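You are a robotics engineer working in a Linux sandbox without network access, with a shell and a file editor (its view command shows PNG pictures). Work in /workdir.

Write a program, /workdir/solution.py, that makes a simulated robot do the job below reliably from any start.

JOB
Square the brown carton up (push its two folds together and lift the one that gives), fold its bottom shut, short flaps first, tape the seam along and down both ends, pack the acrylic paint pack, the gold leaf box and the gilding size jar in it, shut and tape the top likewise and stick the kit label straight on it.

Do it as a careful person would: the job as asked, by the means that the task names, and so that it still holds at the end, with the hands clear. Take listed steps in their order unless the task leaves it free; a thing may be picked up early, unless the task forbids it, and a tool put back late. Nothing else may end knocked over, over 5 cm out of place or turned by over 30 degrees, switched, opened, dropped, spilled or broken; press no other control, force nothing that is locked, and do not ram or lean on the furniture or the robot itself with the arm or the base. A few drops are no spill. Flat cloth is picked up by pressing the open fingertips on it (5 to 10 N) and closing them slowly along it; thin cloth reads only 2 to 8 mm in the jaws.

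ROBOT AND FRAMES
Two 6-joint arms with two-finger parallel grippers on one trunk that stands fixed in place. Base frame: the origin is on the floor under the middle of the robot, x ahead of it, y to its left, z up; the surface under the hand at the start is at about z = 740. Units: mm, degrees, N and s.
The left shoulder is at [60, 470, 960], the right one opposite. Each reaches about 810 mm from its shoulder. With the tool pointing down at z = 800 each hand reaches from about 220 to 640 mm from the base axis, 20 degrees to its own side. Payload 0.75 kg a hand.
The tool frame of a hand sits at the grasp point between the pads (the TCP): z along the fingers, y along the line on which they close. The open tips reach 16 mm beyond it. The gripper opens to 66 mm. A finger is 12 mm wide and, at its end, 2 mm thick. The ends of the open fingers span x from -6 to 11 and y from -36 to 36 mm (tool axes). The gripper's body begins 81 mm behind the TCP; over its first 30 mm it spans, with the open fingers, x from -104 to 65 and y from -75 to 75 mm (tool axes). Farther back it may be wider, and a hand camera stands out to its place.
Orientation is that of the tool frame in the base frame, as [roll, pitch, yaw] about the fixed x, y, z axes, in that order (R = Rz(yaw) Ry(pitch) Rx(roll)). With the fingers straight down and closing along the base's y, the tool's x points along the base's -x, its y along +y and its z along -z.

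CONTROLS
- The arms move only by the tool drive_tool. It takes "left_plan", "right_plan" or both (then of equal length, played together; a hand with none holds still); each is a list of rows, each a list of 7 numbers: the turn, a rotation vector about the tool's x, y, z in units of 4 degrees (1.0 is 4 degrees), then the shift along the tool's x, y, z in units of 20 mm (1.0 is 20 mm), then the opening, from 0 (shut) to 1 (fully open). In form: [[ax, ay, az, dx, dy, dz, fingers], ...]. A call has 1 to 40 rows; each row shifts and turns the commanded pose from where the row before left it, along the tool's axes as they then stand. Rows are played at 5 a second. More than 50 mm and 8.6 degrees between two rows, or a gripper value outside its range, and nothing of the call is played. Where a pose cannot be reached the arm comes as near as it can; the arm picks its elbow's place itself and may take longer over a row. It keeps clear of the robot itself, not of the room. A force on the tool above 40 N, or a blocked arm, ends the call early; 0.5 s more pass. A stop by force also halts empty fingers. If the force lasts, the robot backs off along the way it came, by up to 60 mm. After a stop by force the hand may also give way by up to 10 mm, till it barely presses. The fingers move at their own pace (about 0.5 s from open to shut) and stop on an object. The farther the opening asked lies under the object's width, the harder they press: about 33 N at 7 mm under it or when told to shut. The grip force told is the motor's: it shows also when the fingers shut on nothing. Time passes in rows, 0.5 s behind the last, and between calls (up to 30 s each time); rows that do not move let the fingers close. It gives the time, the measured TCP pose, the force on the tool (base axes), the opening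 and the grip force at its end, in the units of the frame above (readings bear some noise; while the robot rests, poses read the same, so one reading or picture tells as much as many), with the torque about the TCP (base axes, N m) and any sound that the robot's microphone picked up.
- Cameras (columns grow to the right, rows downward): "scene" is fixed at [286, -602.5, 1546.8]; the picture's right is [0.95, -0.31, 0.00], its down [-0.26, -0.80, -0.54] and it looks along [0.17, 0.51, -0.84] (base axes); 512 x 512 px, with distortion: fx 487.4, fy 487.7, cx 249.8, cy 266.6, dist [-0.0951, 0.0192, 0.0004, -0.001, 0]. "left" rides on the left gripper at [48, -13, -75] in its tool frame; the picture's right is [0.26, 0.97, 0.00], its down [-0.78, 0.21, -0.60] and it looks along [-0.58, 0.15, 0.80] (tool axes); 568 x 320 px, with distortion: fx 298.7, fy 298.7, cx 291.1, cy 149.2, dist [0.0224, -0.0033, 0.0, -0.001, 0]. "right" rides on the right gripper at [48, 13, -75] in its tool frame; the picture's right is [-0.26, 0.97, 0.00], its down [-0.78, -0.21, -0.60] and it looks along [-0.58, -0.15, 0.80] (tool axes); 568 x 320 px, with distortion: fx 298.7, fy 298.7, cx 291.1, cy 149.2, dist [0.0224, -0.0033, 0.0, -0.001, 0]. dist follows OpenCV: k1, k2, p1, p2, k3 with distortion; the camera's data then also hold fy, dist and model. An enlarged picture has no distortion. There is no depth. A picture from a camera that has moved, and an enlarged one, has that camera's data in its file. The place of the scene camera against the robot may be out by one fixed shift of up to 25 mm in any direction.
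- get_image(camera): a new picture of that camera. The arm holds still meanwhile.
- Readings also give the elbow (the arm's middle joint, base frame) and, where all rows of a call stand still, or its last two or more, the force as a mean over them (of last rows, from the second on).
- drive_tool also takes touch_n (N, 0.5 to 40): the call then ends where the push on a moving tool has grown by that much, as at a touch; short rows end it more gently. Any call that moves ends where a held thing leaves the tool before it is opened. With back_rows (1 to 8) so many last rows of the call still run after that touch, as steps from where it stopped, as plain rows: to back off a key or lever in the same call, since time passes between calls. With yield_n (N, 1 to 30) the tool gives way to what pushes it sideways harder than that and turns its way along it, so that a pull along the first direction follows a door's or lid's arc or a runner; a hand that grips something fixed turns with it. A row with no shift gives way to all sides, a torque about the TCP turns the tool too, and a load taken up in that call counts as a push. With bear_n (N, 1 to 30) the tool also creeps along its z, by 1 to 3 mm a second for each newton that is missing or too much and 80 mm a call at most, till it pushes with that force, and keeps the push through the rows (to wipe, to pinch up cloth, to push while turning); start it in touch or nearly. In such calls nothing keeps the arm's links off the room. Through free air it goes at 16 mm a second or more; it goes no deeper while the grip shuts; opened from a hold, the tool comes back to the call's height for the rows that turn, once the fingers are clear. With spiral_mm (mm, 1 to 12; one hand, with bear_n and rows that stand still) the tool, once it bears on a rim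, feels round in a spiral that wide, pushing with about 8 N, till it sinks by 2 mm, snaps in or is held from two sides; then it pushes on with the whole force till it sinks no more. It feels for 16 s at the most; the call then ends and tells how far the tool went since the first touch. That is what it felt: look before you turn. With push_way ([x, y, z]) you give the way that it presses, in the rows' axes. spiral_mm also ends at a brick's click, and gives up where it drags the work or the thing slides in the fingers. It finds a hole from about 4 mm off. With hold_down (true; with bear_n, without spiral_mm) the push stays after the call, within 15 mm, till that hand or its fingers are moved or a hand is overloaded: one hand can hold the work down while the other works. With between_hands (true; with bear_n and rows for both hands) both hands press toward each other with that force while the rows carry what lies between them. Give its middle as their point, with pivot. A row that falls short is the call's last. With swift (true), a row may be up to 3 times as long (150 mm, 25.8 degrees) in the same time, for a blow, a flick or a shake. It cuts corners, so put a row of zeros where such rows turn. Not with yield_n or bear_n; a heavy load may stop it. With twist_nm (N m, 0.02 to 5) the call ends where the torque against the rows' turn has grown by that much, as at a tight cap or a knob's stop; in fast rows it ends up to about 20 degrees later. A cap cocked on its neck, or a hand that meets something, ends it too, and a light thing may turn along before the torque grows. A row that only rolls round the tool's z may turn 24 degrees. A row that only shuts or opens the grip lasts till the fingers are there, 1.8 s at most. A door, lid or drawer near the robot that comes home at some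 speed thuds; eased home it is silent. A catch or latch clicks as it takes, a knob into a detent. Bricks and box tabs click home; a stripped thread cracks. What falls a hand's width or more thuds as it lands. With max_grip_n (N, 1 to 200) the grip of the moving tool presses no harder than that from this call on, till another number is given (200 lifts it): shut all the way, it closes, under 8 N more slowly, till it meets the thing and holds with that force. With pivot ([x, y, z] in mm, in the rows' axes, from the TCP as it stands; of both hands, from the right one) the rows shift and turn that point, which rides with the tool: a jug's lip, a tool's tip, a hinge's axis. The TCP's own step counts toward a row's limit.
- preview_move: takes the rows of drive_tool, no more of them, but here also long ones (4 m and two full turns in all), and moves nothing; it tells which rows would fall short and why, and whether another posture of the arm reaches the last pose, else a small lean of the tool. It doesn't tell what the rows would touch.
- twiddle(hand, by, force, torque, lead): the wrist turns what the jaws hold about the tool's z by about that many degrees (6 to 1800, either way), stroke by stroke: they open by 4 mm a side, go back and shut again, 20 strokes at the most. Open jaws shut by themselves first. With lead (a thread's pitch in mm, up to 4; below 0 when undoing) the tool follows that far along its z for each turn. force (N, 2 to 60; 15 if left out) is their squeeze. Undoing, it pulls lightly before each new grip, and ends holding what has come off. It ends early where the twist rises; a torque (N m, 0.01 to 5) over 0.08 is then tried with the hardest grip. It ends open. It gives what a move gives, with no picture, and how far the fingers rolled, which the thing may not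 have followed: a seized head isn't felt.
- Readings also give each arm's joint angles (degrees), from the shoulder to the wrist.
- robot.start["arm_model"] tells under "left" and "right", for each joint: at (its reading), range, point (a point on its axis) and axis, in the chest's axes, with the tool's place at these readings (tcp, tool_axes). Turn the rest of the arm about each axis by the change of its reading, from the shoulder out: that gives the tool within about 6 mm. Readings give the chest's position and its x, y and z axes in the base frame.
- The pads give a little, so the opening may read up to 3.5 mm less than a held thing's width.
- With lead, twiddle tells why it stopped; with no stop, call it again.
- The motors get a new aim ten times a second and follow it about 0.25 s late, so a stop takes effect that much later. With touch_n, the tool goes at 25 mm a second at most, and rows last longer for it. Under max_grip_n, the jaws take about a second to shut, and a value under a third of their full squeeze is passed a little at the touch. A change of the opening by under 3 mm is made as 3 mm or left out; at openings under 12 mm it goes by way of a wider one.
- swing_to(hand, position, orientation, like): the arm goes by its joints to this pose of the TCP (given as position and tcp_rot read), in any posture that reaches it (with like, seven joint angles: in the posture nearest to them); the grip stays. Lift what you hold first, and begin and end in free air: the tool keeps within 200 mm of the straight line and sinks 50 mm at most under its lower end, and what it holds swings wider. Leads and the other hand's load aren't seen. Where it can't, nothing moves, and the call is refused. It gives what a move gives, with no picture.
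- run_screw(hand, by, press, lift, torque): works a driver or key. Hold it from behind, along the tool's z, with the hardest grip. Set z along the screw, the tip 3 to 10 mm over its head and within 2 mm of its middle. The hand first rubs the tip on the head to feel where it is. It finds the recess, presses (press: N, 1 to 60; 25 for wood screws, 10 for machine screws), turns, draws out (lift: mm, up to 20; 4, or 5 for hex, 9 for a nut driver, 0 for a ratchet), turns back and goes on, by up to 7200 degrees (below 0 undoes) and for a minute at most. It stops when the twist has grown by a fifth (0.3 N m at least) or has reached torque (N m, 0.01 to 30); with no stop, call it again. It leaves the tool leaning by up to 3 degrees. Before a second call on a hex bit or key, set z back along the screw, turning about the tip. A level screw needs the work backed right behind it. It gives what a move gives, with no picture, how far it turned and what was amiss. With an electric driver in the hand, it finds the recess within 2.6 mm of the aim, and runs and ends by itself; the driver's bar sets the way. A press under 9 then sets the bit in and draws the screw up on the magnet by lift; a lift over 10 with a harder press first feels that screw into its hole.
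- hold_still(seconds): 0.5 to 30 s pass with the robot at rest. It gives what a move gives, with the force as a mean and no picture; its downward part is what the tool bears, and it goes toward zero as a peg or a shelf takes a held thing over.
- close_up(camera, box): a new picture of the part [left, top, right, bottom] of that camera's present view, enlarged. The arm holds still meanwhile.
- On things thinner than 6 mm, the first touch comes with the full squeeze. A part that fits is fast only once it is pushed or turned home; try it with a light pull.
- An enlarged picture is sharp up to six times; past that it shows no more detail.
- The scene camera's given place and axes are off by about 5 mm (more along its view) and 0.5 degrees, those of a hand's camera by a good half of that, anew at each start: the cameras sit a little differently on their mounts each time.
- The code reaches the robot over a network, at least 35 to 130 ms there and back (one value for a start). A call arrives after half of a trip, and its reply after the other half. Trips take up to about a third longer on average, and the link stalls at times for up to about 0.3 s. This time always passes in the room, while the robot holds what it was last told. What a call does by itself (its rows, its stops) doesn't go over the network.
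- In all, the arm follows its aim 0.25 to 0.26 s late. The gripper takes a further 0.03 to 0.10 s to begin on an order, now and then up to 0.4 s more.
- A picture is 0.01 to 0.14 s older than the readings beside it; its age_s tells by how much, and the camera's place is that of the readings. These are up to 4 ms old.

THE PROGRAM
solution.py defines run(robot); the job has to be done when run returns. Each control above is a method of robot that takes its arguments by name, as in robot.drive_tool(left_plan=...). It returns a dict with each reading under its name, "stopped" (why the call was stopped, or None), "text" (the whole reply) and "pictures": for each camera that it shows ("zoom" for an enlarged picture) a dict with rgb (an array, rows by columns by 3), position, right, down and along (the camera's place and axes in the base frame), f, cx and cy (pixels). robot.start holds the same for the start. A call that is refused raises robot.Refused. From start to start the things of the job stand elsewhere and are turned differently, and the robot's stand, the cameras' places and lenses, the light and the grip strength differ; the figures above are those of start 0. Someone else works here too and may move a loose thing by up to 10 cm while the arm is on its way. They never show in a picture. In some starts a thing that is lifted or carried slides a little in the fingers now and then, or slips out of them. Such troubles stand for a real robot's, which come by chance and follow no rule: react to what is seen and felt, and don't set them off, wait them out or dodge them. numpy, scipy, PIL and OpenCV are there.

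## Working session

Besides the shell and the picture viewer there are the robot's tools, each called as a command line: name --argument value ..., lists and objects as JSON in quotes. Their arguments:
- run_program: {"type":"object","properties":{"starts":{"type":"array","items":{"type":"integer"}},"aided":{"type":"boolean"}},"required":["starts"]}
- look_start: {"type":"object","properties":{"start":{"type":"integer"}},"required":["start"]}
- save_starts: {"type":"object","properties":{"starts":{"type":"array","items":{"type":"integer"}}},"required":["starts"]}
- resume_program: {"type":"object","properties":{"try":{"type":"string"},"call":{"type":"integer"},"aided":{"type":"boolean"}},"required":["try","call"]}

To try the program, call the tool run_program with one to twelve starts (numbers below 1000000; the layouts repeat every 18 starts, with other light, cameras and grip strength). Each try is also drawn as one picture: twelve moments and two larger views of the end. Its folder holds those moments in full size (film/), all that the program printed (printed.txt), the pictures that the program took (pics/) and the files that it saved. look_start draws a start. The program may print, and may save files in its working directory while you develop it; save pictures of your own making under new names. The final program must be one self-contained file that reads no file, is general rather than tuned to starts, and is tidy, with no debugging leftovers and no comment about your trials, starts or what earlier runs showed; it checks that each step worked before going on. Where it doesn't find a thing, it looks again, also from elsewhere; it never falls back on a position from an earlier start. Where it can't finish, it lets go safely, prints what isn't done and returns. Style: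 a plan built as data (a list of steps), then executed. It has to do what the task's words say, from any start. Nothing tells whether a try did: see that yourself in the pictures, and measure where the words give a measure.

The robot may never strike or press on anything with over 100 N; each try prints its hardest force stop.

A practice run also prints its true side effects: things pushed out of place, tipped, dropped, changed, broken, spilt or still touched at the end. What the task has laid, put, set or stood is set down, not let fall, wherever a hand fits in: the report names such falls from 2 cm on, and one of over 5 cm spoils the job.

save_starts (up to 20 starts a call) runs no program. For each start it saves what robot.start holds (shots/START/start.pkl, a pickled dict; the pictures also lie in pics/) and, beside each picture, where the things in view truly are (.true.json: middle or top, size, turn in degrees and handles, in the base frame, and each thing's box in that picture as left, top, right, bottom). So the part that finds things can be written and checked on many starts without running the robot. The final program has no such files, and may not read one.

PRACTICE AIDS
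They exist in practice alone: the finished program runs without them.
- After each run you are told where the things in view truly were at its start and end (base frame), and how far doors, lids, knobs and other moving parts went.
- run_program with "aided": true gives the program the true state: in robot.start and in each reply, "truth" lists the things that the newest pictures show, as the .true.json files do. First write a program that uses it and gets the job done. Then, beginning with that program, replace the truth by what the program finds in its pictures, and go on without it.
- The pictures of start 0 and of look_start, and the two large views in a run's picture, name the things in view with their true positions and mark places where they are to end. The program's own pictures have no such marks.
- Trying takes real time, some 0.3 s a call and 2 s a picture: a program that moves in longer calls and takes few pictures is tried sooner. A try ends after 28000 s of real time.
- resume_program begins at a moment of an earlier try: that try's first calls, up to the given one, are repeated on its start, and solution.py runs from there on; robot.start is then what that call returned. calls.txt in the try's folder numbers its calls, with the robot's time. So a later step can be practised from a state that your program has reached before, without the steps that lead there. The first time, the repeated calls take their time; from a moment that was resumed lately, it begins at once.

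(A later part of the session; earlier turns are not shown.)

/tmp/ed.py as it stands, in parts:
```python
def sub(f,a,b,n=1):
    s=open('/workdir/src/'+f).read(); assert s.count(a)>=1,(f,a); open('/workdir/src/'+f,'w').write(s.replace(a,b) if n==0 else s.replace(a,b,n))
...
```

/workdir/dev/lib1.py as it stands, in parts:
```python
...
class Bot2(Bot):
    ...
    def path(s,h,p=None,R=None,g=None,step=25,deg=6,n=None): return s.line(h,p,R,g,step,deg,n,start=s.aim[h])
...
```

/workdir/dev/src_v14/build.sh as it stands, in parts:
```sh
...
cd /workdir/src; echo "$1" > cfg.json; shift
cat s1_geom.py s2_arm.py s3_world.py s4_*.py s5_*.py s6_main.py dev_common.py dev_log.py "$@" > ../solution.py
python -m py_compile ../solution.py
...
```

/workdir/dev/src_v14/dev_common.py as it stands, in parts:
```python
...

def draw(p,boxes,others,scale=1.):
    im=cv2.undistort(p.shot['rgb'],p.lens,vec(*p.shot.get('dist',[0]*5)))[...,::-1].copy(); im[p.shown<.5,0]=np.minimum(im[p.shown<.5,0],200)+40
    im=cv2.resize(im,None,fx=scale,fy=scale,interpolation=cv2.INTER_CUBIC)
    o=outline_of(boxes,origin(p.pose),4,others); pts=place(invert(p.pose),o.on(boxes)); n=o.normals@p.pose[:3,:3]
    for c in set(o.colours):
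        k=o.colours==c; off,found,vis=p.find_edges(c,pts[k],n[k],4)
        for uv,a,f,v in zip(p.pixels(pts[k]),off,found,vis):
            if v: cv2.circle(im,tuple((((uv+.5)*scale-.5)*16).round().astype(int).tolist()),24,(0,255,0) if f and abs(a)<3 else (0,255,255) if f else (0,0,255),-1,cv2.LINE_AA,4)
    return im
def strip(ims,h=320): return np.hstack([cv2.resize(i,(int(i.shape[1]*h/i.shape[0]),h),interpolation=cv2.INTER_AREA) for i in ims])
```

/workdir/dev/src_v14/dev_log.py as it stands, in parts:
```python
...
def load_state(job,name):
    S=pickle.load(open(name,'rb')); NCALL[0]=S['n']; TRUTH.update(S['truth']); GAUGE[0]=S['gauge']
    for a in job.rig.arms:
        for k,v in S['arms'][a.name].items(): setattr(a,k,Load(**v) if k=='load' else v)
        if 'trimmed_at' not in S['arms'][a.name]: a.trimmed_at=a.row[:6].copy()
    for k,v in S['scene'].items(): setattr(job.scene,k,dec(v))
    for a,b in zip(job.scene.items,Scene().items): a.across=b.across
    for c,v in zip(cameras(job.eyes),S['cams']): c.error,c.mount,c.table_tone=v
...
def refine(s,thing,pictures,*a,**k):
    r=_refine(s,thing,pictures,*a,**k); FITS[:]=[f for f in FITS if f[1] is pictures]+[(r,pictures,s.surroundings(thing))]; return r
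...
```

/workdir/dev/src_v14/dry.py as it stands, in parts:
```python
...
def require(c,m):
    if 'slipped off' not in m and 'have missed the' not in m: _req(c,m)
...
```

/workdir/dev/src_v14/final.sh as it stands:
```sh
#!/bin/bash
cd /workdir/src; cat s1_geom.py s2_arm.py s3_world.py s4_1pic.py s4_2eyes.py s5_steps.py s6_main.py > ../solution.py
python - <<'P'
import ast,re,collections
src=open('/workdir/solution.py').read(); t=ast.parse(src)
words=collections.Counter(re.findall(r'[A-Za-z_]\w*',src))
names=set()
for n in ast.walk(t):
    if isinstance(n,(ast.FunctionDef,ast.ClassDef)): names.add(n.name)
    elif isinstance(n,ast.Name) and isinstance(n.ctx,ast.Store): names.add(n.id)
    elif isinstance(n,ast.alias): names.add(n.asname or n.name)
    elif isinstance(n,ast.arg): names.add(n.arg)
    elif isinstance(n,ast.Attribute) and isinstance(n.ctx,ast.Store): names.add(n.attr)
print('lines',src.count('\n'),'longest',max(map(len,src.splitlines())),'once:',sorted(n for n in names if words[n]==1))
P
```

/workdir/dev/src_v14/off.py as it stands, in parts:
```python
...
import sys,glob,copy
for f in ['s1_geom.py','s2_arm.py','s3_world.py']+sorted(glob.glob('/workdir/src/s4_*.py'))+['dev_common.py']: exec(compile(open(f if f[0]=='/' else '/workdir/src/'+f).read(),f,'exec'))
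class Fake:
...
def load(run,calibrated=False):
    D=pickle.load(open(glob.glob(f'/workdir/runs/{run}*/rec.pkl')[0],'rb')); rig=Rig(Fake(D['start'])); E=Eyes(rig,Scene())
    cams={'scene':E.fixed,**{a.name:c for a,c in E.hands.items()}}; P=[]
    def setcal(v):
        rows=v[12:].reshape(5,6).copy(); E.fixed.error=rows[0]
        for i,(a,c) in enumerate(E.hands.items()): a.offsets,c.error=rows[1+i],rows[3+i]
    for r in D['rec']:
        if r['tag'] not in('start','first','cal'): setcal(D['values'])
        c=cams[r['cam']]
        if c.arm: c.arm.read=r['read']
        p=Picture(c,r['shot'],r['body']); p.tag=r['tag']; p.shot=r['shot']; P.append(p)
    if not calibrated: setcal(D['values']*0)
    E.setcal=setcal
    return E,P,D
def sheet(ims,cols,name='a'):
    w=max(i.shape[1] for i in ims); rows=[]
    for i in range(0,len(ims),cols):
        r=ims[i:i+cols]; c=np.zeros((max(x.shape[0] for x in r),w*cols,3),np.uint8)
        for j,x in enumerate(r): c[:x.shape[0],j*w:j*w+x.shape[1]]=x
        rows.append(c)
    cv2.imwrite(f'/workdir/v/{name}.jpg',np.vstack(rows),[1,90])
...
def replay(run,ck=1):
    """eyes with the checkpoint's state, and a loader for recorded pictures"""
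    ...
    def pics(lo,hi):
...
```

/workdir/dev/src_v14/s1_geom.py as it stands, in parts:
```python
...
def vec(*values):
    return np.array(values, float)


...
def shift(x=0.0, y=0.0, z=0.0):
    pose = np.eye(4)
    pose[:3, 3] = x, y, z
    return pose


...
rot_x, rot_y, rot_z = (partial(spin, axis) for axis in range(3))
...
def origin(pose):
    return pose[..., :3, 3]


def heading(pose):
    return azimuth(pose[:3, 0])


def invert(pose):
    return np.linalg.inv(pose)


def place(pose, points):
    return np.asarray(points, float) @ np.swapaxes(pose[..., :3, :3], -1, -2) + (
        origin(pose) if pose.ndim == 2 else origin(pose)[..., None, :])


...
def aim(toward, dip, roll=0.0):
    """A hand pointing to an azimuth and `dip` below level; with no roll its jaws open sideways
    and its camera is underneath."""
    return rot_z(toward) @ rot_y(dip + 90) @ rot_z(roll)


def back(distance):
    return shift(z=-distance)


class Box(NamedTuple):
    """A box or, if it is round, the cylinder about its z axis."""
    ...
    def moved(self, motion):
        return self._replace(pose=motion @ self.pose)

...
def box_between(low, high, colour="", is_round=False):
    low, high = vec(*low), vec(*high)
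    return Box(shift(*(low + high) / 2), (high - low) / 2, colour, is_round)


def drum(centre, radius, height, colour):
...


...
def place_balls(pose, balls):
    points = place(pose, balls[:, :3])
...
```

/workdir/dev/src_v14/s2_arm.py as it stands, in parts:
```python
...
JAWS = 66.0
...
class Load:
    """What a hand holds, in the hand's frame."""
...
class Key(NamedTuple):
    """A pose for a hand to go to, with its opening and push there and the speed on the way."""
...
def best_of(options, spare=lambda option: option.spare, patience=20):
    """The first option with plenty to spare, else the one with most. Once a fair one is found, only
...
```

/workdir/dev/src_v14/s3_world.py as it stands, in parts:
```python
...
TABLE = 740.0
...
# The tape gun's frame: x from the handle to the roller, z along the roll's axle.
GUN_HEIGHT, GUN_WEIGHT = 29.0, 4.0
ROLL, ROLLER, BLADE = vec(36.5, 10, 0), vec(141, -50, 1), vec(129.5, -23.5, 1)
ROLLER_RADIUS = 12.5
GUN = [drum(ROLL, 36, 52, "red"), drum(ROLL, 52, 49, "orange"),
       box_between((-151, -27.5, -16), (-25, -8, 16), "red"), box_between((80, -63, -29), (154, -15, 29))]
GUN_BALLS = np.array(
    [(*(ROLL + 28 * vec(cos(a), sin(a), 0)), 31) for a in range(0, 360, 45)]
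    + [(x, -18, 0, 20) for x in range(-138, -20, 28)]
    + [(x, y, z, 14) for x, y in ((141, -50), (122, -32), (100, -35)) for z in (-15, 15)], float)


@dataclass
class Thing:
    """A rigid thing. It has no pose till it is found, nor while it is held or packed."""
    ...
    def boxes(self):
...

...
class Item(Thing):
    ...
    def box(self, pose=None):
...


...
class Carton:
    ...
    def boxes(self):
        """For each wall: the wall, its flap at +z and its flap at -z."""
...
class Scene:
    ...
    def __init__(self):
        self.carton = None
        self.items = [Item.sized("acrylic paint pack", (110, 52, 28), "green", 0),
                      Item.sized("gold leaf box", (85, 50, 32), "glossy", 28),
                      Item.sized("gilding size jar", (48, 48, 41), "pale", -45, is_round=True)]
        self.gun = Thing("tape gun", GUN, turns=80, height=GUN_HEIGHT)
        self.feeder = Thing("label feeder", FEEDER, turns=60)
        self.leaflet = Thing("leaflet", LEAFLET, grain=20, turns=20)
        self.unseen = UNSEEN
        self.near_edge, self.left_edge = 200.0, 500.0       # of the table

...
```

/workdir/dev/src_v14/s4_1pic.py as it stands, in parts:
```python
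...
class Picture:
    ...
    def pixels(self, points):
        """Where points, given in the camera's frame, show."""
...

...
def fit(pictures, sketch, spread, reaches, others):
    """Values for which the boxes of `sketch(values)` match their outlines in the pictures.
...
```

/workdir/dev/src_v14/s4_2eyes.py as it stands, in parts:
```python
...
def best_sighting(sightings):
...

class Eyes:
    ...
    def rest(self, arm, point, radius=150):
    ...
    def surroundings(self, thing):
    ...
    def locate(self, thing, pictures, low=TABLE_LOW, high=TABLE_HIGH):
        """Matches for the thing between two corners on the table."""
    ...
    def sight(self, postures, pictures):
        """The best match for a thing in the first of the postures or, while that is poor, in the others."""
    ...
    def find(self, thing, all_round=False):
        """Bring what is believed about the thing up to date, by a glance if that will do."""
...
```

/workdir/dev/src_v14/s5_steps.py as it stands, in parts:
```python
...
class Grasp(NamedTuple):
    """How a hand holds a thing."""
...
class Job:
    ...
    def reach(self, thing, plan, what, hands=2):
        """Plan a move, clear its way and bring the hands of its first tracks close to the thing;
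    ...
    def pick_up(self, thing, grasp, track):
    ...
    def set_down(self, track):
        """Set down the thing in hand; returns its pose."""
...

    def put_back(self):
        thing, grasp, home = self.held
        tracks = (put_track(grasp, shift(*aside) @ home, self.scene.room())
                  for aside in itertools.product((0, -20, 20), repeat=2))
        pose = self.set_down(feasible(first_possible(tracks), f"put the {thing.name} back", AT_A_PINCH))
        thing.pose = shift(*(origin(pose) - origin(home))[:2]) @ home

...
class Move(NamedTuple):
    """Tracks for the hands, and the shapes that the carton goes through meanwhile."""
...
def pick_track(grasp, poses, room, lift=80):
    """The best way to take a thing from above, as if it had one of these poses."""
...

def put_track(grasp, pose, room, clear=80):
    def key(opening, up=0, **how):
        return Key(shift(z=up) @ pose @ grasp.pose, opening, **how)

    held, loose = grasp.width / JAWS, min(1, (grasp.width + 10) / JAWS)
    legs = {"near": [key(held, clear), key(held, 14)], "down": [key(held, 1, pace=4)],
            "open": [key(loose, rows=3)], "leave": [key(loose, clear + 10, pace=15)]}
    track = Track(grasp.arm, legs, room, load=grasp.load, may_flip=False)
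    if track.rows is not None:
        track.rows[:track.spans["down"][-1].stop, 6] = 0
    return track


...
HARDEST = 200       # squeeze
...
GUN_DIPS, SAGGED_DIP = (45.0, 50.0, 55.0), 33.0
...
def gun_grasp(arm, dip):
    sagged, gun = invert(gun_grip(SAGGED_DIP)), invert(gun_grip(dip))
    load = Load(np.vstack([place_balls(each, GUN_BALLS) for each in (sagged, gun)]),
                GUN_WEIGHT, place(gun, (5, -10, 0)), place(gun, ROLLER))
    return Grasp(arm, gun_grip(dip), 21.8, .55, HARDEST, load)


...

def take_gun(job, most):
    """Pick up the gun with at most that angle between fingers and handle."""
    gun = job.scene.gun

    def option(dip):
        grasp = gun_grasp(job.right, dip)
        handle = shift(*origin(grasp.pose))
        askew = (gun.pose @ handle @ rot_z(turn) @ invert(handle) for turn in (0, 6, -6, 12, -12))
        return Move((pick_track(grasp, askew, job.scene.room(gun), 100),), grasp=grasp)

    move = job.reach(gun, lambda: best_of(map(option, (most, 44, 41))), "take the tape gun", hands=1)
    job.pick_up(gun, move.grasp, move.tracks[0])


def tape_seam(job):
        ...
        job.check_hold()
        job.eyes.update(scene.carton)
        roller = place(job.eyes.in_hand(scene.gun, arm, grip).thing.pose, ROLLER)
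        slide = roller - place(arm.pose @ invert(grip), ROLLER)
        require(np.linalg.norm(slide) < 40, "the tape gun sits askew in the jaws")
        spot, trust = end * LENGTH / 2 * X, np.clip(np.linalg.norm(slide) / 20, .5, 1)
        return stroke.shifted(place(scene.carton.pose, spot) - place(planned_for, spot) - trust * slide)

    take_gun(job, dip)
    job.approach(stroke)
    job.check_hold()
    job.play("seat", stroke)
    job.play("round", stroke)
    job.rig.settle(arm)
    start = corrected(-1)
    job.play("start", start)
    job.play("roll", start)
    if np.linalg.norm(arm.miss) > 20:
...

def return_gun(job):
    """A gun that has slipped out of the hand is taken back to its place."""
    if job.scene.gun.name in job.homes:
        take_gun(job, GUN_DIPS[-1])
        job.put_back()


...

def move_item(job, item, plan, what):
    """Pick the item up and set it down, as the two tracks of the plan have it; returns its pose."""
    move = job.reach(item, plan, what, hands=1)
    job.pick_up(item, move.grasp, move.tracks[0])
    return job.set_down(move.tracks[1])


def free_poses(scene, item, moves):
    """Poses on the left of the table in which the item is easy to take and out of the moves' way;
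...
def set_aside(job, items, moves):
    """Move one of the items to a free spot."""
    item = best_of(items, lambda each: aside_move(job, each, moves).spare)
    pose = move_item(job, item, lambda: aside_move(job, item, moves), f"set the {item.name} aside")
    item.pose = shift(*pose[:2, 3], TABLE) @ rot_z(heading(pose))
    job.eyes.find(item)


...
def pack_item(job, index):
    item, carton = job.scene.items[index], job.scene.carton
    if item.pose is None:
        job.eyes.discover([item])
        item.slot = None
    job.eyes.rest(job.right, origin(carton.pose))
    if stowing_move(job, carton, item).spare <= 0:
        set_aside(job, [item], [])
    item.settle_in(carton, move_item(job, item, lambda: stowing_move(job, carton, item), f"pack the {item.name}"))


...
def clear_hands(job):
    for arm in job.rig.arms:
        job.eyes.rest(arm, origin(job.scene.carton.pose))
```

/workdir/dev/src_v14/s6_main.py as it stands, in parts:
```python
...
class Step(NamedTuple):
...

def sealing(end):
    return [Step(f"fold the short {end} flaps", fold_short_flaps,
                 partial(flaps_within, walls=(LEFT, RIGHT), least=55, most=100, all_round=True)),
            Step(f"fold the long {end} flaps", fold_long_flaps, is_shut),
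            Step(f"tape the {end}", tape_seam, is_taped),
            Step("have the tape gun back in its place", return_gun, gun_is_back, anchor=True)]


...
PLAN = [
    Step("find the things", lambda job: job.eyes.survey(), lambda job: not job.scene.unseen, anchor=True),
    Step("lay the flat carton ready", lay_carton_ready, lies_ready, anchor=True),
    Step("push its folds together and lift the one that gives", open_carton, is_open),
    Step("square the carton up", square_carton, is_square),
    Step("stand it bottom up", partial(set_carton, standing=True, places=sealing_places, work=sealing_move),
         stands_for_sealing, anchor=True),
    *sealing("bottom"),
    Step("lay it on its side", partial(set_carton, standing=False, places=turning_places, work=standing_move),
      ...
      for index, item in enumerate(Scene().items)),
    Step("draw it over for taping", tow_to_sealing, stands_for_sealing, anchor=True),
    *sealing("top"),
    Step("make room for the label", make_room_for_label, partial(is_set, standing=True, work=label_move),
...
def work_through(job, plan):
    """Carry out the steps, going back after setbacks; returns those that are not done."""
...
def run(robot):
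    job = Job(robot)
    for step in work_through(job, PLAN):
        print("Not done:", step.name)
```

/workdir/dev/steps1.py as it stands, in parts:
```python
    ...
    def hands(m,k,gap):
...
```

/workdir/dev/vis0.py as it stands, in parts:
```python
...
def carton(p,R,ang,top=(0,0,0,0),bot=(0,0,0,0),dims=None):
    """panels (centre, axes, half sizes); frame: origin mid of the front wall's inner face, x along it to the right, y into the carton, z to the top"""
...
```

View /workdir/v/a.jpg

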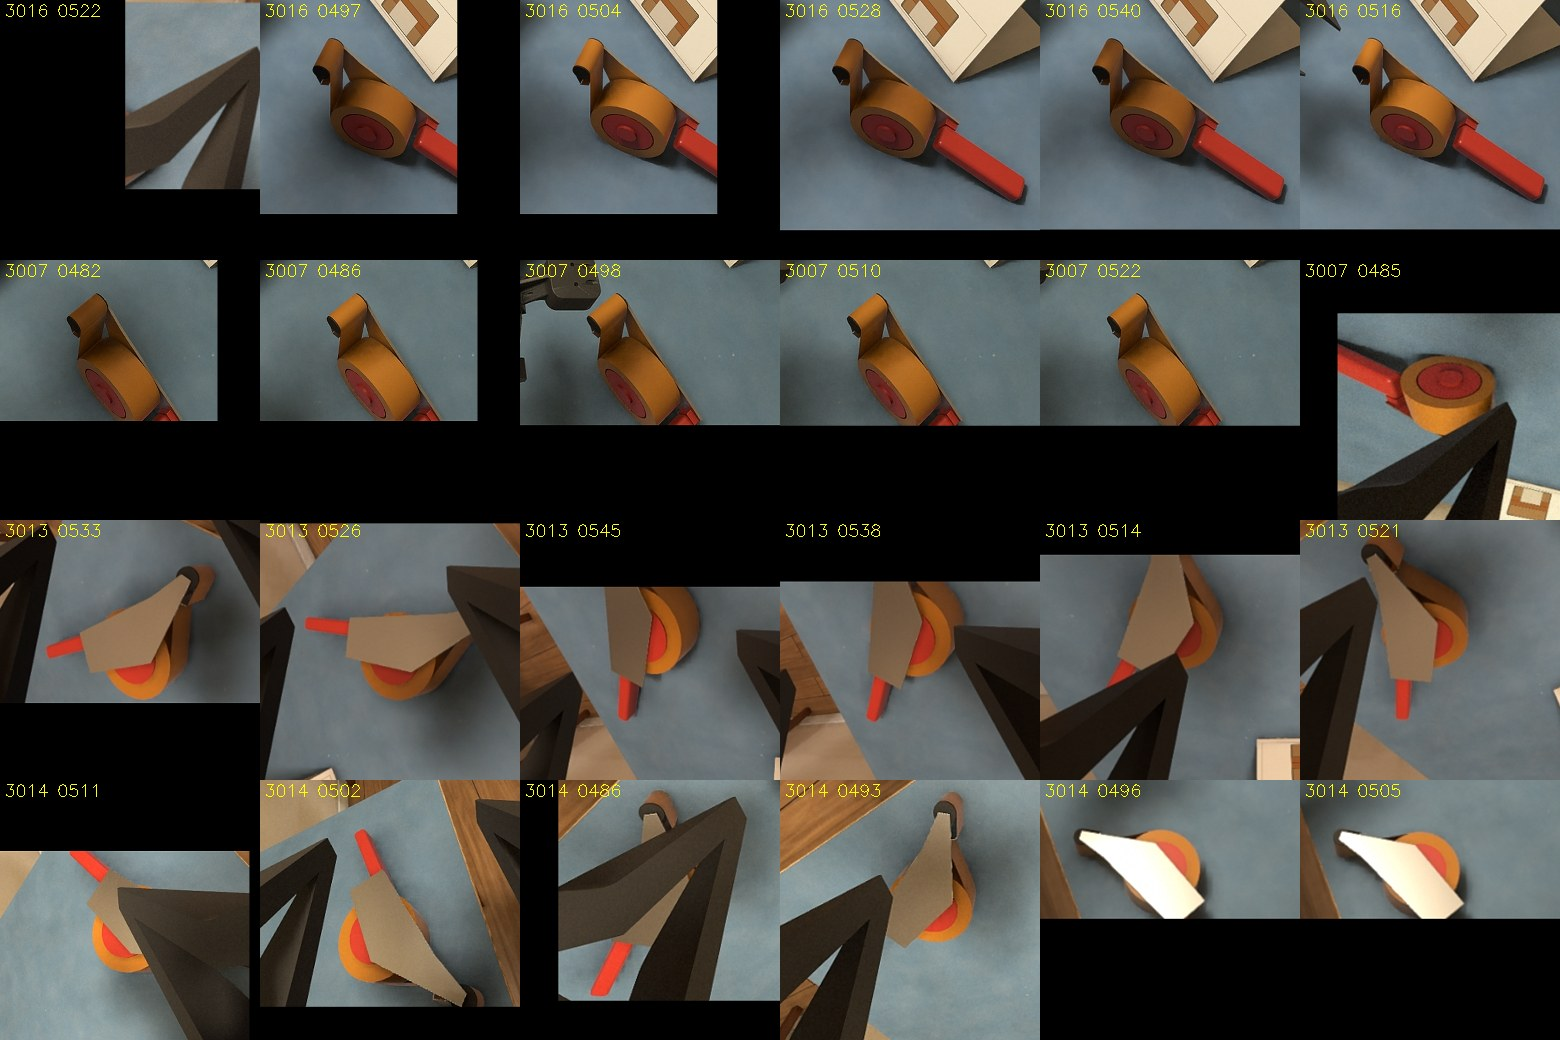

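```bash
cd /workdir; cat /tmp/ed.py; cat > /tmp/e1.py <<'P'
import sys; sys.path.insert(0,'/tmp')
from ed import sub
sub('s3_world.py','''GUN_HEIGHT, GUN_WEIGHT = 29.0, 4.0
ROLL, ROLLER, BLADE = vec(36.5, 10, 0), vec(141, -50, 1), vec(129.5, -23.5, 1)
ROLLER_RADIUS = 12.5
GUN = [drum(ROLL, 36, 52, "red"), drum(ROLL, 52, 49, "orange"),
''','''GUN_HEIGHT, GUN_WEIGHT, GUN_CENTRE = 29.0, 4.0, vec(5, -10, 0)
ROLL, ROLLER, BLADE = vec(36.5, 10, 0), vec(141, -50, 1), vec(129.5, -23.5, 1)
ROLL_RADIUS, ROLLER_RADIUS = 52.0, 12.5
GUN = [drum(ROLL, 36, 52, "red"), drum(ROLL, ROLL_RADIUS, 49, "orange"),
''')
sub('s3_world.py','''for z in (-15, 15)], float)

''','''for z in (-15, 15)], float)
# Its pose when it stands on its roll and the end of its handle.
ON_EDGE = shift(z=ROLL_RADIUS - GUN_HEIGHT) @ rot_y(-21) @ rot_x(-90) @ shift(*-ROLL)

''')
sub('s3_world.py','''@dataclass
class Item(Thing):''','''class Gun(Thing):
    @property
    def on_edge(self):
        return self.shape is not GUN

    close_fit = on_edge

    def postures(self):
        """Once it has been seen, it may have fallen any way round, and onto its edge."""
        if self.pose is None:
            return super().postures()
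        return [replace(self, shape=shape, turns=180) for shape in (GUN, [box.moved(ON_EDGE) for box in GUN])]


@dataclass
class Item(Thing):''')
sub('s3_world.py','self.gun = Thing("tape gun"','self.gun = Gun("tape gun"')
sub('s5_steps.py','''                GUN_WEIGHT, place(gun, (5, -10, 0)), place(gun, ROLLER))''','''                GUN_WEIGHT, place(gun, GUN_CENTRE), place(gun, ROLLER))''')
sub('s5_steps.py','''def put_track(grasp, pose, room, clear=80):
    def key(opening, up=0, **how):
        return Key(shift(z=up) @ pose @ grasp.pose, opening, **how)

    held, loose = grasp.width / JAWS, min(1, (grasp.width + 10) / JAWS)
    legs = {"near": [key(held, clear), key(held, 14)], "down": [key(held, 1, pace=4)],
            "open": [key(loose, rows=3)], "leave": [key(loose, clear + 10, pace=15)]}
''','''def put_track(grasp, pose, room, clear=80, slide=0):
    """A way to set a thing down; the open fingers `slide` out from under one that leans on them."""
    def key(opening, up=0, out=0, **how):
        return Key(shift(z=up) @ pose @ grasp.pose @ back(out), opening, **how)

    held, loose = grasp.width / JAWS, min(1, (grasp.width + 10) / JAWS)
    legs = {"near": [key(held, clear), key(held, 14)], "down": [key(held, 1, pace=4)],
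            "open": [key(loose, rows=3)] + [key(loose, 0, slide, pace=6)] * bool(slide),
            "leave": [key(loose, clear + 10, slide, pace=15)]}
''')
sub('s5_steps.py','''def move_item(job, item, plan, what):
    """Pick the item up and set it down, as the two tracks of the plan have it; returns its pose."""
    move = job.reach(item, plan, what, hands=1)
    job.pick_up(item, move.grasp, move.tracks[0])
    return job.set_down(move.tracks[1])


''','')
sub('s5_steps.py','''    def put_back(self):''','''    def transfer(self, thing, plan, what):
        """Pick a thing up and set it down, as the two tracks of the plan have it; returns its pose."""
        move = self.reach(thing, plan, what, hands=1)
        self.pick_up(thing, move.grasp, move.tracks[0])
        return self.set_down(move.tracks[1])

    def put_back(self):''')
sub('s5_steps.py','move_item(job, item, lambda: aside_move','job.transfer(item, lambda: aside_move')
sub('s5_steps.py','move_item(job, item, lambda: stowing_move','job.transfer(item, lambda: stowing_move')
sub('s5_steps.py','''def take_gun(job, most):
    """Pick up the gun with at most that angle between fingers and handle."""''','''def take_gun(job, dips):
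    """Pick up the gun with one of these angles between fingers and handle."""''')
sub('s5_steps.py','best_of(map(option, (most, 44, 41)))','best_of(map(option, dips))')
sub('s5_steps.py','    take_gun(job, dip)\n','    take_gun(job, (dip, 44, 41))\n')
sub('s5_steps.py','''def return_gun(job):
    """A gun that has slipped out of the hand is taken back to its place."""
    if job.scene.gun.name in job.homes:
        take_gun(job, GUN_DIPS[-1])
        job.put_back()
''','''def toppling_move(job, home):
    """Take a gun that stands on its edge by the roll, and set it down near its place, leaning far over."""
    gun, foot = job.scene.gun, shift(0, -26, -GUN_HEIGHT)
    room, leaning = job.scene.room(gun), foot @ rot_x(50) @ invert(foot)
    spots = [shift(x, y) @ home @ shift(ROLL[0], 80) @ rot_z(turn)
             for y, x, turn in itertools.product((0, -60, 60, -120, 120), (0, -40, 40), (0, -30))]

    def option(dip, turn):
        grip = shift(-28, -1.5, 62 - GUN_HEIGHT) @ aim(0, dip, turn)
        held = invert(grip) @ ON_EDGE
        grasp = Grasp(job.right, grip, 54, 1.0, HARDEST,
                      Load(place_balls(held, GUN_BALLS), GUN_WEIGHT, place(held, GUN_CENTRE)))
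        put = best_of(put_track(grasp, spot @ leaning, room, slide=65) for spot in spots)
        return Move((pick_track(grasp, [gun.pose], room), put), grasp=grasp)

    return best_of(itertools.starmap(option, itertools.product((90, 70, 110, 50, 130), (0, 180))))


def return_gun(job):
    """A gun that has slipped out of the hand is laid flat and taken back to its place."""
    gun, home = job.scene.gun, job.homes.get(job.scene.gun.name)
    if home is None:
        return
    job.eyes.find(gun)
    if gun.on_edge:
        pose = job.transfer(gun, lambda: toppling_move(job, home), "lay the tape gun flat")
        gun.pose = shift(*place(pose, (-ROLL[0], 0, 40))[:2], TABLE + GUN_HEIGHT) @ rot_z(heading(pose) - 21)
        gun.shape, job.homes[gun.name] = GUN, home
        job.eyes.find(gun)
        require(not gun.on_edge, "the tape gun has not come to lie flat")
    take_gun(job, (55, 44, 70, 85, 100))
    job.put_back()
''')
sub('s6_main.py','''def sealing(end):
    return [Step(f"fold the short''','''def sealing(end, placing):
    gun_in_place = Step("have the tape gun in its place", return_gun, gun_is_back, anchor=True)
    return [gun_in_place,
            placing,
            Step(f"fold the short''')
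sub('s6_main.py','''            Step("have the tape gun back in its place", return_gun, gun_is_back, anchor=True)]''','''            gun_in_place]''')
sub('s6_main.py','''    Step("stand it bottom up", partial(set_carton, standing=True, places=sealing_places, work=sealing_move),
         stands_for_sealing, anchor=True),
    *sealing("bottom"),''','''    *sealing("bottom", Step("stand it bottom up",
                            partial(set_carton, standing=True, places=sealing_places, work=sealing_move),
                            stands_for_sealing)),''')
sub('s6_main.py','''    Step("draw it over for taping", tow_to_sealing, stands_for_sealing, anchor=True),
    *sealing("top"),''','''    *sealing("top", Step("draw it over for taping", tow_to_sealing, stands_for_sealing)),''')
sub('s6_main.py','''    for step in work_through(job, PLAN):
        print("Not done:", step.name)''','''    undone = work_through(job, PLAN)
    if undone and not job.held:
        with suppress(Trouble, ValueError):
            clear_hands(job)
    for step in undone:
        print("Not done:", step.name)''')
sub('s5_steps.py','''        job.eyes.rest(arm, origin(job.scene.carton.pose))''','''        job.eyes.rest(arm, vec(400, -150, TABLE))''')
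P
python /tmp/e1.py; src/final.sh; cat /tmp/ld.py
```

```text
def sub(f,a,b,n=1):
    s=open('/workdir/src/'+f).read(); assert s.count(a)>=1,(f,a); open('/workdir/src/'+f,'w').write(s.replace(a,b) if n==0 else s.replace(a,b,n))
def between(f,a,b,new):
    s=open('/workdir/src/'+f).read(); i=s.index(a); j=s.index(b,i) if b else len(s); open('/workdir/src/'+f,'w').write(s[:i]+new+s[j:])
lines 3017 longest 118 once: ['__getitem__']
import sys; ARGS=sys.argv[1:]; sys.argv=sys.argv[:1]
exec(open('/workdir/src/dry.py').read())
np.set_printoptions(precision=1,suppress=True,linewidth=170)
def dec(v):
    if isinstance(v,tuple) and v and isinstance(v[0],str) and v[0]=='@': return globals()[v[1]](**{k:dec(x) for k,x in v[2].items() if v[1]=='Box' or k in globals()[v[1]].__dataclass_fields__})
    if isinstance(v,list): return [dec(x) for x in v]
    return v
def load(run,ck):
    d=f'/workdir/runs/{run}'; f=Fake(0); f.start=pickle.load(open(d+'/start.pkl','rb')); job=Job(f); S=pickle.load(open(f'{d}/ck{ck:02d}.pkl','rb'))
    for a in job.rig.arms:
        for k,v in S['arms'][a.name].items(): setattr(a,k,Load(**v) if k=='load' else v)
        a.read=a.read+a.offsets; a.offsets=a.offsets*0
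    for k,v in S['scene'].items(): setattr(job.scene,k,dec(v))
    return job
```

```bash
cd /workdir; cat > /tmp/e2.py <<'P'
import sys; sys.path.insert(0,'/tmp')
from ed import sub
sub('s5_steps.py','''        job.eyes.rest(arm, vec(400, -150, TABLE))''','''        job.eyes.rest(arm, origin(job.scene.carton.pose))''')
sub('s6_main.py','if undone and not job.held:','if undone and job.scene.carton and not job.held:')
sub('dev_common.py','''def draw(p,boxes''','''def regun(scene):
    g=scene.gun; scene.gun=Gun(**vars(g))
    if abs(g.shape[0].pose[2,2])>.9: scene.gun.shape=GUN
def draw(p,boxes''')
sub('dev_log.py','''    for a,b in zip(job.scene.items''','''    regun(job.scene)
    for a,b in zip(job.scene.items''')
sub('off.py','''    cams={'scene':E.fixed,**{a.name:c for a,c in E.hands.items()}}
    for c,v in zip(cams''','''    regun(E.scene)
    cams={'scene':E.fixed,**{a.name:c for a,c in E.hands.items()}}
    for c,v in zip(cams''')
P
python /tmp/e2.py; sed -i 's/^    return job$/    regun(job.scene); return job/' /tmp/ld.py
cat > /tmp/tg.py <<'P'
import sys; A=sys.argv[1:]
import os; os.chdir('/workdir/src'); exec(open('off.py').read())
ims=[]
for s in A:
    run=f'118_start{s}'; E,pics,S=replay(run,50); home=pickle.load(open(f'/workdir/runs/{run}/ck01.pkl','rb'))['scene']['gun'][2]['pose']
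    P=pics(S['n'],S['n']+22); print(s,[(p.n,p.camera.name) for p in P])
    g=E.scene.gun; g.pose=home; t=time.time()
    P=[p for p in P if p.n>S['n']+8]
    res=[(x,po.on_edge) for po in g.postures() for x in E.locate(po,P)]
    for x,e in res: print('   ',e,x.fit.matched,x.fit.shown,round(x.fit.doubt,1),origin(x.thing.pose),round(heading(x.thing.pose)))
    b=best_sighting(x for x,_ in res)
    if b:
        b=E.sight([b.thing],P); print('  best',b.thing.on_edge,b.fit.matched,b.fit.shown,b.fit.doubt,b.fit.sure,place(invert(S['gauge'])@b.thing.pose@(ON_EDGE if b.thing.on_edge else shift()),(1.5,0,0)),heading(b.thing.pose)-heading(S['gauge']),time.time()-t)
        ims.append(strip([draw(p,b.thing.boxes(),E.surroundings(b.thing)) for p in P[-4:]],240))
sheet(ims,1)
P
export OMP_NUM_THREADS=1 OPENBLAS_NUM_THREADS=1; python /tmp/tg.py 3016 3007 3017 3019 3020 3013 3014
```

```text
3016 [(497, 'scene'), (498, 'left'), (499, 'right'), (501, 'left'), (503, 'right'), (504, 'scene'), (506, 'left'), (508, 'left'), (510, 'right'), (512, 'right'), (513, 'scene'), (515, 'right'), (516, 'scene')]
    False 172 784 0.8 [ 636.4 -484.7  769. ] 118
    False 136 793 0.7 [ 611.3 -511.4  769. ] 135
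    False 111 738 0.9 [ 646.4 -509.7  769. ] -52
    False 97 754 1.0 [ 635.4 -521.7  769. ] -70
    True 411 648 0.9 [ 604.9 -468.1  769. ] 134
    True 62 390 3.8 [ 684.7 -513.5  769. ] 151
    True 119 616 4.0 [ 713.  -572.4  769. ] -40
    True 411 647 0.9 [ 604.8 -468.2  769. ] 134
  best True 412 648 0.9193481900689195 True [ 630.6 -491.1  788.8] 133.7864484744573 27.163915157318115
3007 [(482, 'scene'), (483, 'left'), (485, 'right'), (486, 'scene'), (488, 'left'), (490, 'left'), (492, 'right'), (494, 'right'), (495, 'scene'), (497, 'right'), (498, 'scene'), (500, 'left')]
    False 64 414 4.4 [ 536.4 -554.9  769. ] 60
    False 70 433 1.0 [ 559.7 -554.9  769. ] 96
    False 63 462 4.5 [ 513.2 -537.4  769. ] 15
    False 72 500 4.5 [ 508.4 -519.5  769. ] -14
    True 179 329 0.9 [ 554.3 -514.9  769. ] 99
    True 254 334 0.7 [ 553.6 -513.4  769. ] 106
    True 150 331 0.9 [ 553.8 -514.8  769. ] 117
    True 88 324 1.1 [ 553.3 -515.4  769. ] 50
  best True 254 335 0.6881297657516668 True [ 563.7 -553.3  788.8] 105.69991775942644 22.74478578567505
3017 [(561, 'scene'), (562, 'left'), (564, 'right'), (565, 'scene'), (567, 'left'), (569, 'left'), (571, 'right'), (573, 'right'), (574, 'scene'), (576, 'right'), (577, 'scene'), (579, 'left')]
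    False 52 293 1.4 [ 607.9 -503.6  769. ] 89
    False 24 370 5.9 [ 554.8 -497.5  769. ] 18
    False 30 355 5.7 [ 569.1 -513.2  769. ] 51
    True 156 233 0.8 [ 579.2 -467.9  769. ] 109
    True 156 341 0.8 [ 579.6 -468.4  769. ] -71
    True 156 341 1.0 [ 578.4 -468.   769. ] -66
    True 67 352 1.6 [ 582.1 -471.9  769. ] -104
  best True 156 233 0.8020415132493773 True [ 590.3 -495.7  788.8] 110.22392598216581 15.312590837478638
3019 [(482, 'scene'), (483, 'left'), (485, 'right'), (486, 'scene'), (488, 'left'), (490, 'left'), (492, 'right'), (494, 'right'), (495, 'scene'), (497, 'right'), (498, 'scene')]
    False 150 629 1.2 [ 625.4 -511.8  769. ] 118
    False 113 608 1.0 [ 600.1 -538.8  769. ] 136
    False 78 624 1.0 [ 620.6 -548.4  769. ] -66
    False 65 612 4.2 [ 599.  -445.4  769. ] -103
    True 332 506 1.3 [ 591.3 -495.4  769. ] 135
    True 218 592 1.5 [ 591.6 -494.8  769. ] -46
    True 76 407 3.4 [ 593.3 -493.2  769. ] 160
    True 215 568 1.7 [ 590.7 -495.1  769. ] -45
  best True 333 506 1.3195334333069806 True [ 620.7 -525.4  788.8] 134.91261052605626 25.969938039779663
3020 [(554, 'scene'), (555, 'left'), (557, 'right'), (558, 'scene'), (560, 'left'), (562, 'left'), (564, 'right'), (566, 'right'), (567, 'scene'), (569, 'right'), (570, 'scene'), (572, 'left')]
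    False 79 473 1.2 [ 600.1 -545.9  769. ] 105
    True 215 365 0.7 [ 580.1 -510.8  769. ] 116
    True 217 364 0.7 [ 580.2 -510.9  769. ] 116
    True 49 452 3.2 [ 635.3 -576.4  769. ] 94
    True 45 452 1.7 [ 637.8 -595.1  769. ] -72
  best True 215 365 0.6672904308622559 False [ 594.5 -546.6  788.8] 115.93896901942232 25.125065088272095
3013 [(510, 'scene'), (511, 'left'), (512, 'right'), (514, 'right'), (515, 'scene'), (517, 'left'), (519, 'left'), (521, 'right'), (523, 'right'), (524, 'scene'), (526, 'right'), (527, 'scene')]
    False 40 297 2.3 [ 542.5 -616.   769. ] -66
    False 127 362 0.8 [ 468.3 -530.3  769. ] 120
    True 33 234 3.0 [ 428.1 -483.5  769. ] 130
    True 37 319 2.5 [ 445.5 -494.3  769. ] -39
    True 33 285 1.9 [ 481.8 -490.5  769. ] 117
    True 17 172 2.7 [ 539.9 -590.9  769. ] 124
  best False 126 362 0.8259168387057142 False [ 463.2 -533.2  769. ] 119.47348736547876 15.547216653823853
3014 [(481, 'scene'), (482, 'left'), (484, 'left'), (486, 'right'), (487, 'scene'), (489, 'left'), (491, 'left'), (493, 'right'), (495, 'right'), (496, 'scene'), (498, 'left')]
    False 17 119 3.5 [ 421.7 -644.1  769. ] -100
    True 27 263 5.0 [ 411.6 -487.9  769. ] 96
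    True 24 181 3.8 [ 416.5 -509.2  769. ] 70
    True 6 117 8.2 [ 427.6 -652.9  769. ] -70
    True 6 83 5.0 [ 424.9 -646.2  769. ] -14
  best True 3 21 14.988996254795346 False [ 413.6 -666.4  788.8] 126.7659245218125 10.5901358127594
```

View /workdir/v/a.jpg

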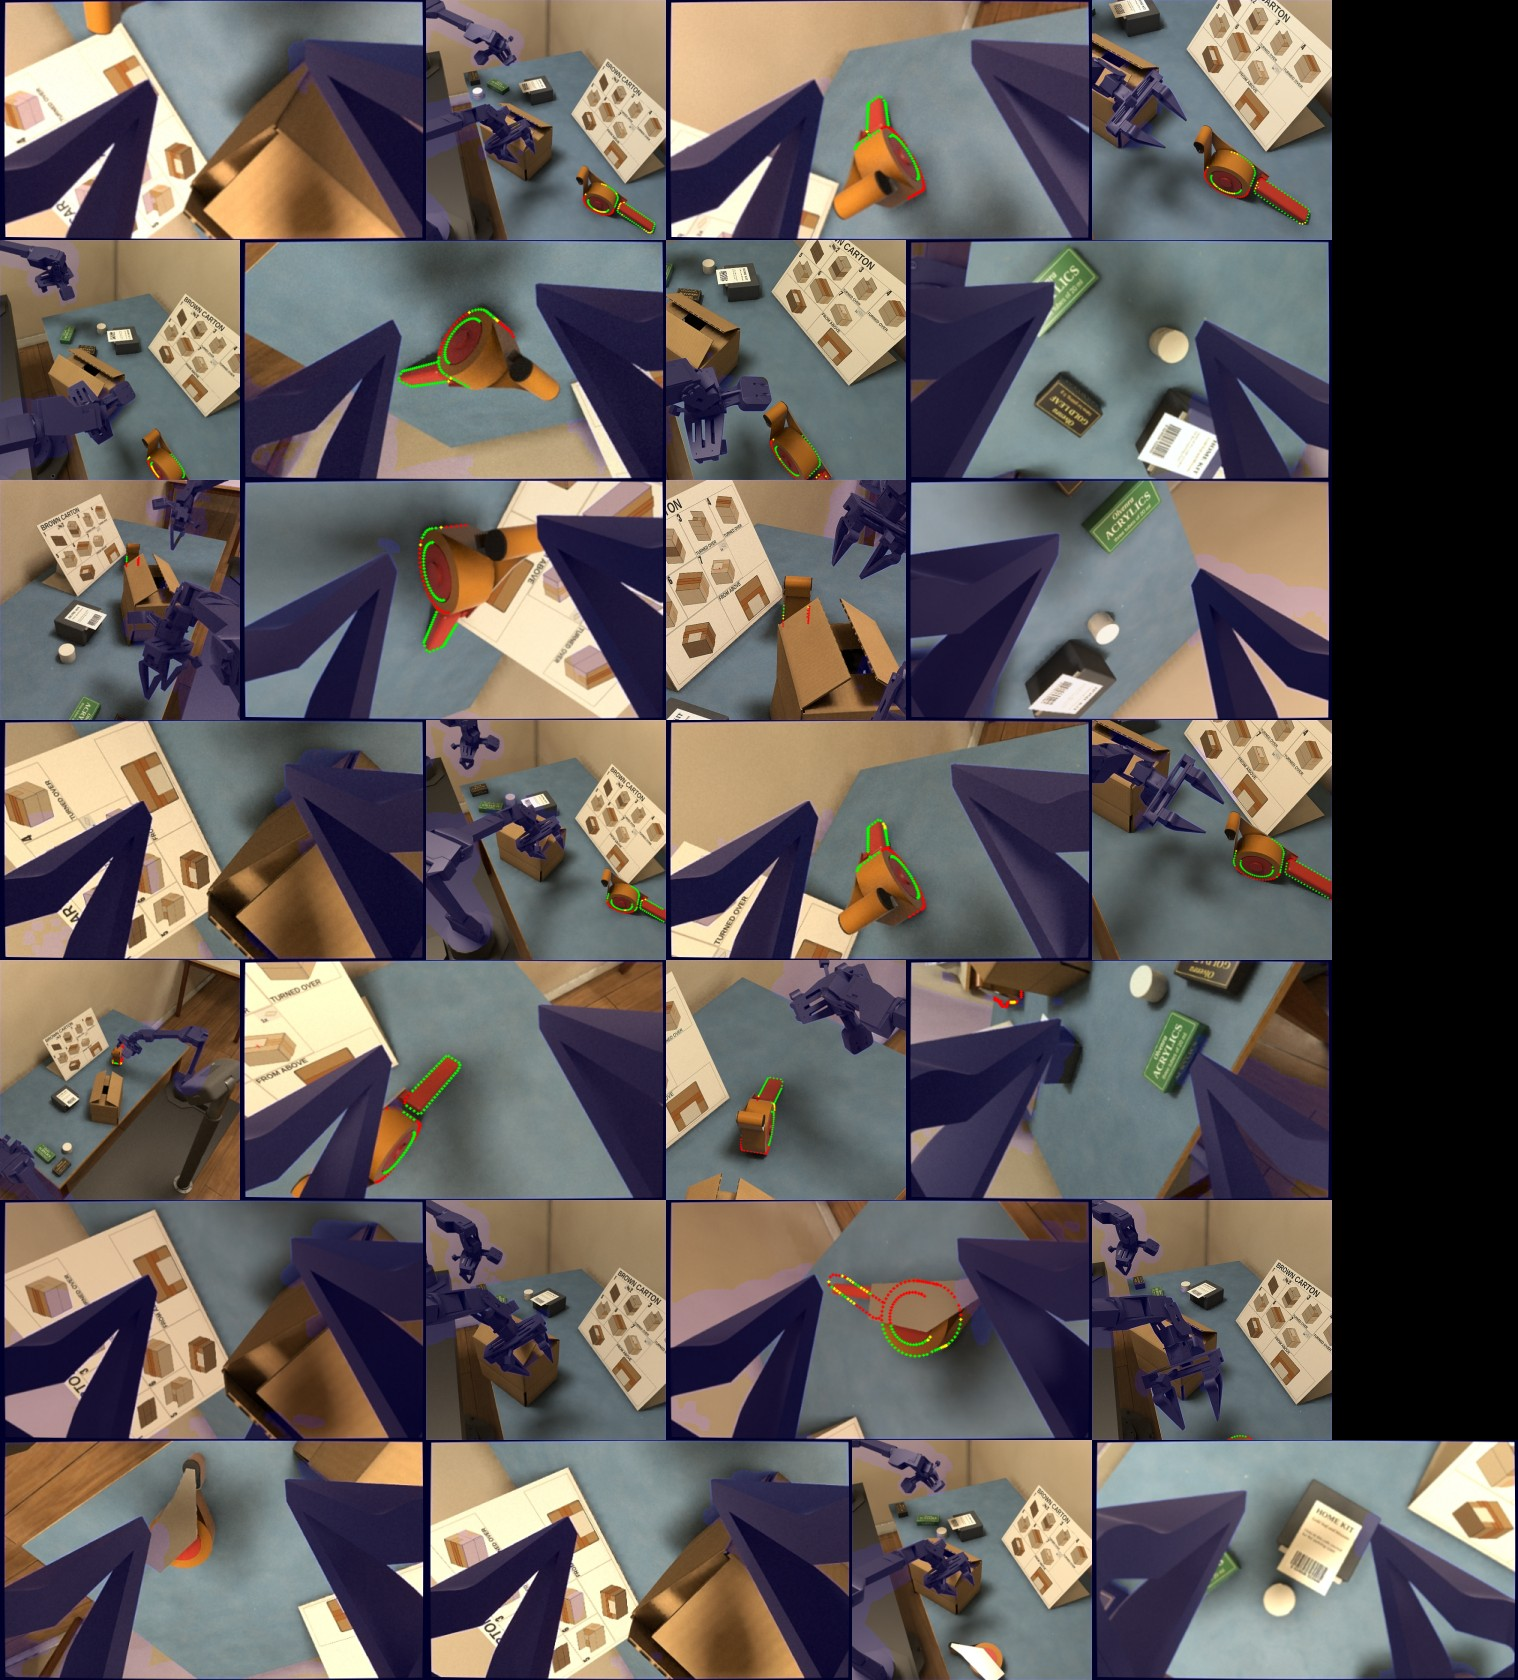

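```bash
cd /workdir; cat > /tmp/tg2.py <<'P'
import sys; A=sys.argv[1:]
import os; os.chdir('/workdir/src'); exec(open('off.py').read())
TR={'3016':(604.9,-468.1,134),'3007':(553.6,-513.4,106),'3017':(579.2,-467.9,109),'3019':(591.3,-495.4,135),'3020':(580.1,-510.8,116)}
def strand(c,t=1,off=0): return Box(shift(107,-1.5)@rot_z(-55)@shift(y=off-t),vec(49,t,24.5),c)
plate=box_between((-30,-42,-29),(90,20,-26.5))
V={'plain':[], 'plate':[plate],'strand':[strand('')],'both':[plate,strand('')],'ostrand':[plate,strand('orange')],'thick':[plate,strand('',12)],'thick+':[plate,strand('',14,4)]}
ims=[]
for s in TR:
    run=f'118_start{s}'; E,pics,S=replay(run,50); P=pics(S['n']+1,S['n']+46); g=E.scene.gun; x,y,a=TR[s]; line=s
    for k,extra in V.items():
        t=replace(g,shape=[b.moved(ON_EDGE) for b in GUN+extra],pose=shift(x,y,769)@rot_z(a)); b=E.refine(t,P)
        line+=f' | {k} {b.fit.matched}/{b.fit.shown} {b.fit.share:.2f}'
        if k==A[0]:
            def size(p):
                l=place(invert(p.pose),origin(t.pose)); uv=p.pixels(l); H,W=p.shown.shape
                return p.lens[0,0]/l[2] if l[2]>0 and 20<uv[0]<W-20 and 20<uv[1]<H-20 and p.shown[int(uv[1]),int(uv[0])] else 0
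            row=[]
            for p in sorted(P,key=size)[::-1][:12:2]:
                if not size(p): continue
                im=draw(p,b.thing.boxes(),E.surroundings(b.thing),2); l=place(invert(p.pose),origin(t.pose)); u,v=(p.pixels(l)*2).astype(int); r=int(2*size(p)*130)
                im=cv2.copyMakeBorder(im,r,r,r,r,0); row.append(cv2.resize(im[v:v+2*r,u:u+2*r],(260,260),interpolation=cv2.INTER_AREA))
            ims.append(np.hstack(row))
    print(line)
sheet(ims,1)
P
export OMP_NUM_THREADS=1 OPENBLAS_NUM_THREADS=1; python /tmp/tg2.py both
```

```text
3016 | plain 1069/1582 0.68 | plate 1068/1534 0.70 | strand 1068/1581 0.68 | both 1068/1534 0.70 | ostrand 1078/1547 0.70 | thick 1064/1524 0.70 | thick+ 1065/1539 0.69
3007 | plain 938/1248 0.75 | plate 938/1248 0.75 | strand 932/1230 0.76 | both 932/1230 0.76 | ostrand 961/1264 0.76 | thick 933/1261 0.74 | thick+ 923/1169 0.79
3017 | plain 305/433 0.70 | plate 305/433 0.70 | strand 273/385 0.71 | both 273/385 0.71 | ostrand 348/491 0.71 | thick 273/385 0.71 | thick+ 271/364 0.74
3019 | plain 979/1472 0.66 | plate 995/1456 0.68 | strand 957/1435 0.67 | both 973/1419 0.69 | ostrand 984/1477 0.67 | thick 981/1468 0.67 | thick+ 955/1398 0.68
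3020 | plain 700/1266 0.55 | plate 702/1226 0.57 | strand 694/1243 0.56 | both 694/1202 0.58 | ostrand 719/1248 0.58 | thick 701/1211 0.58 | thick+ 688/1157 0.59
```

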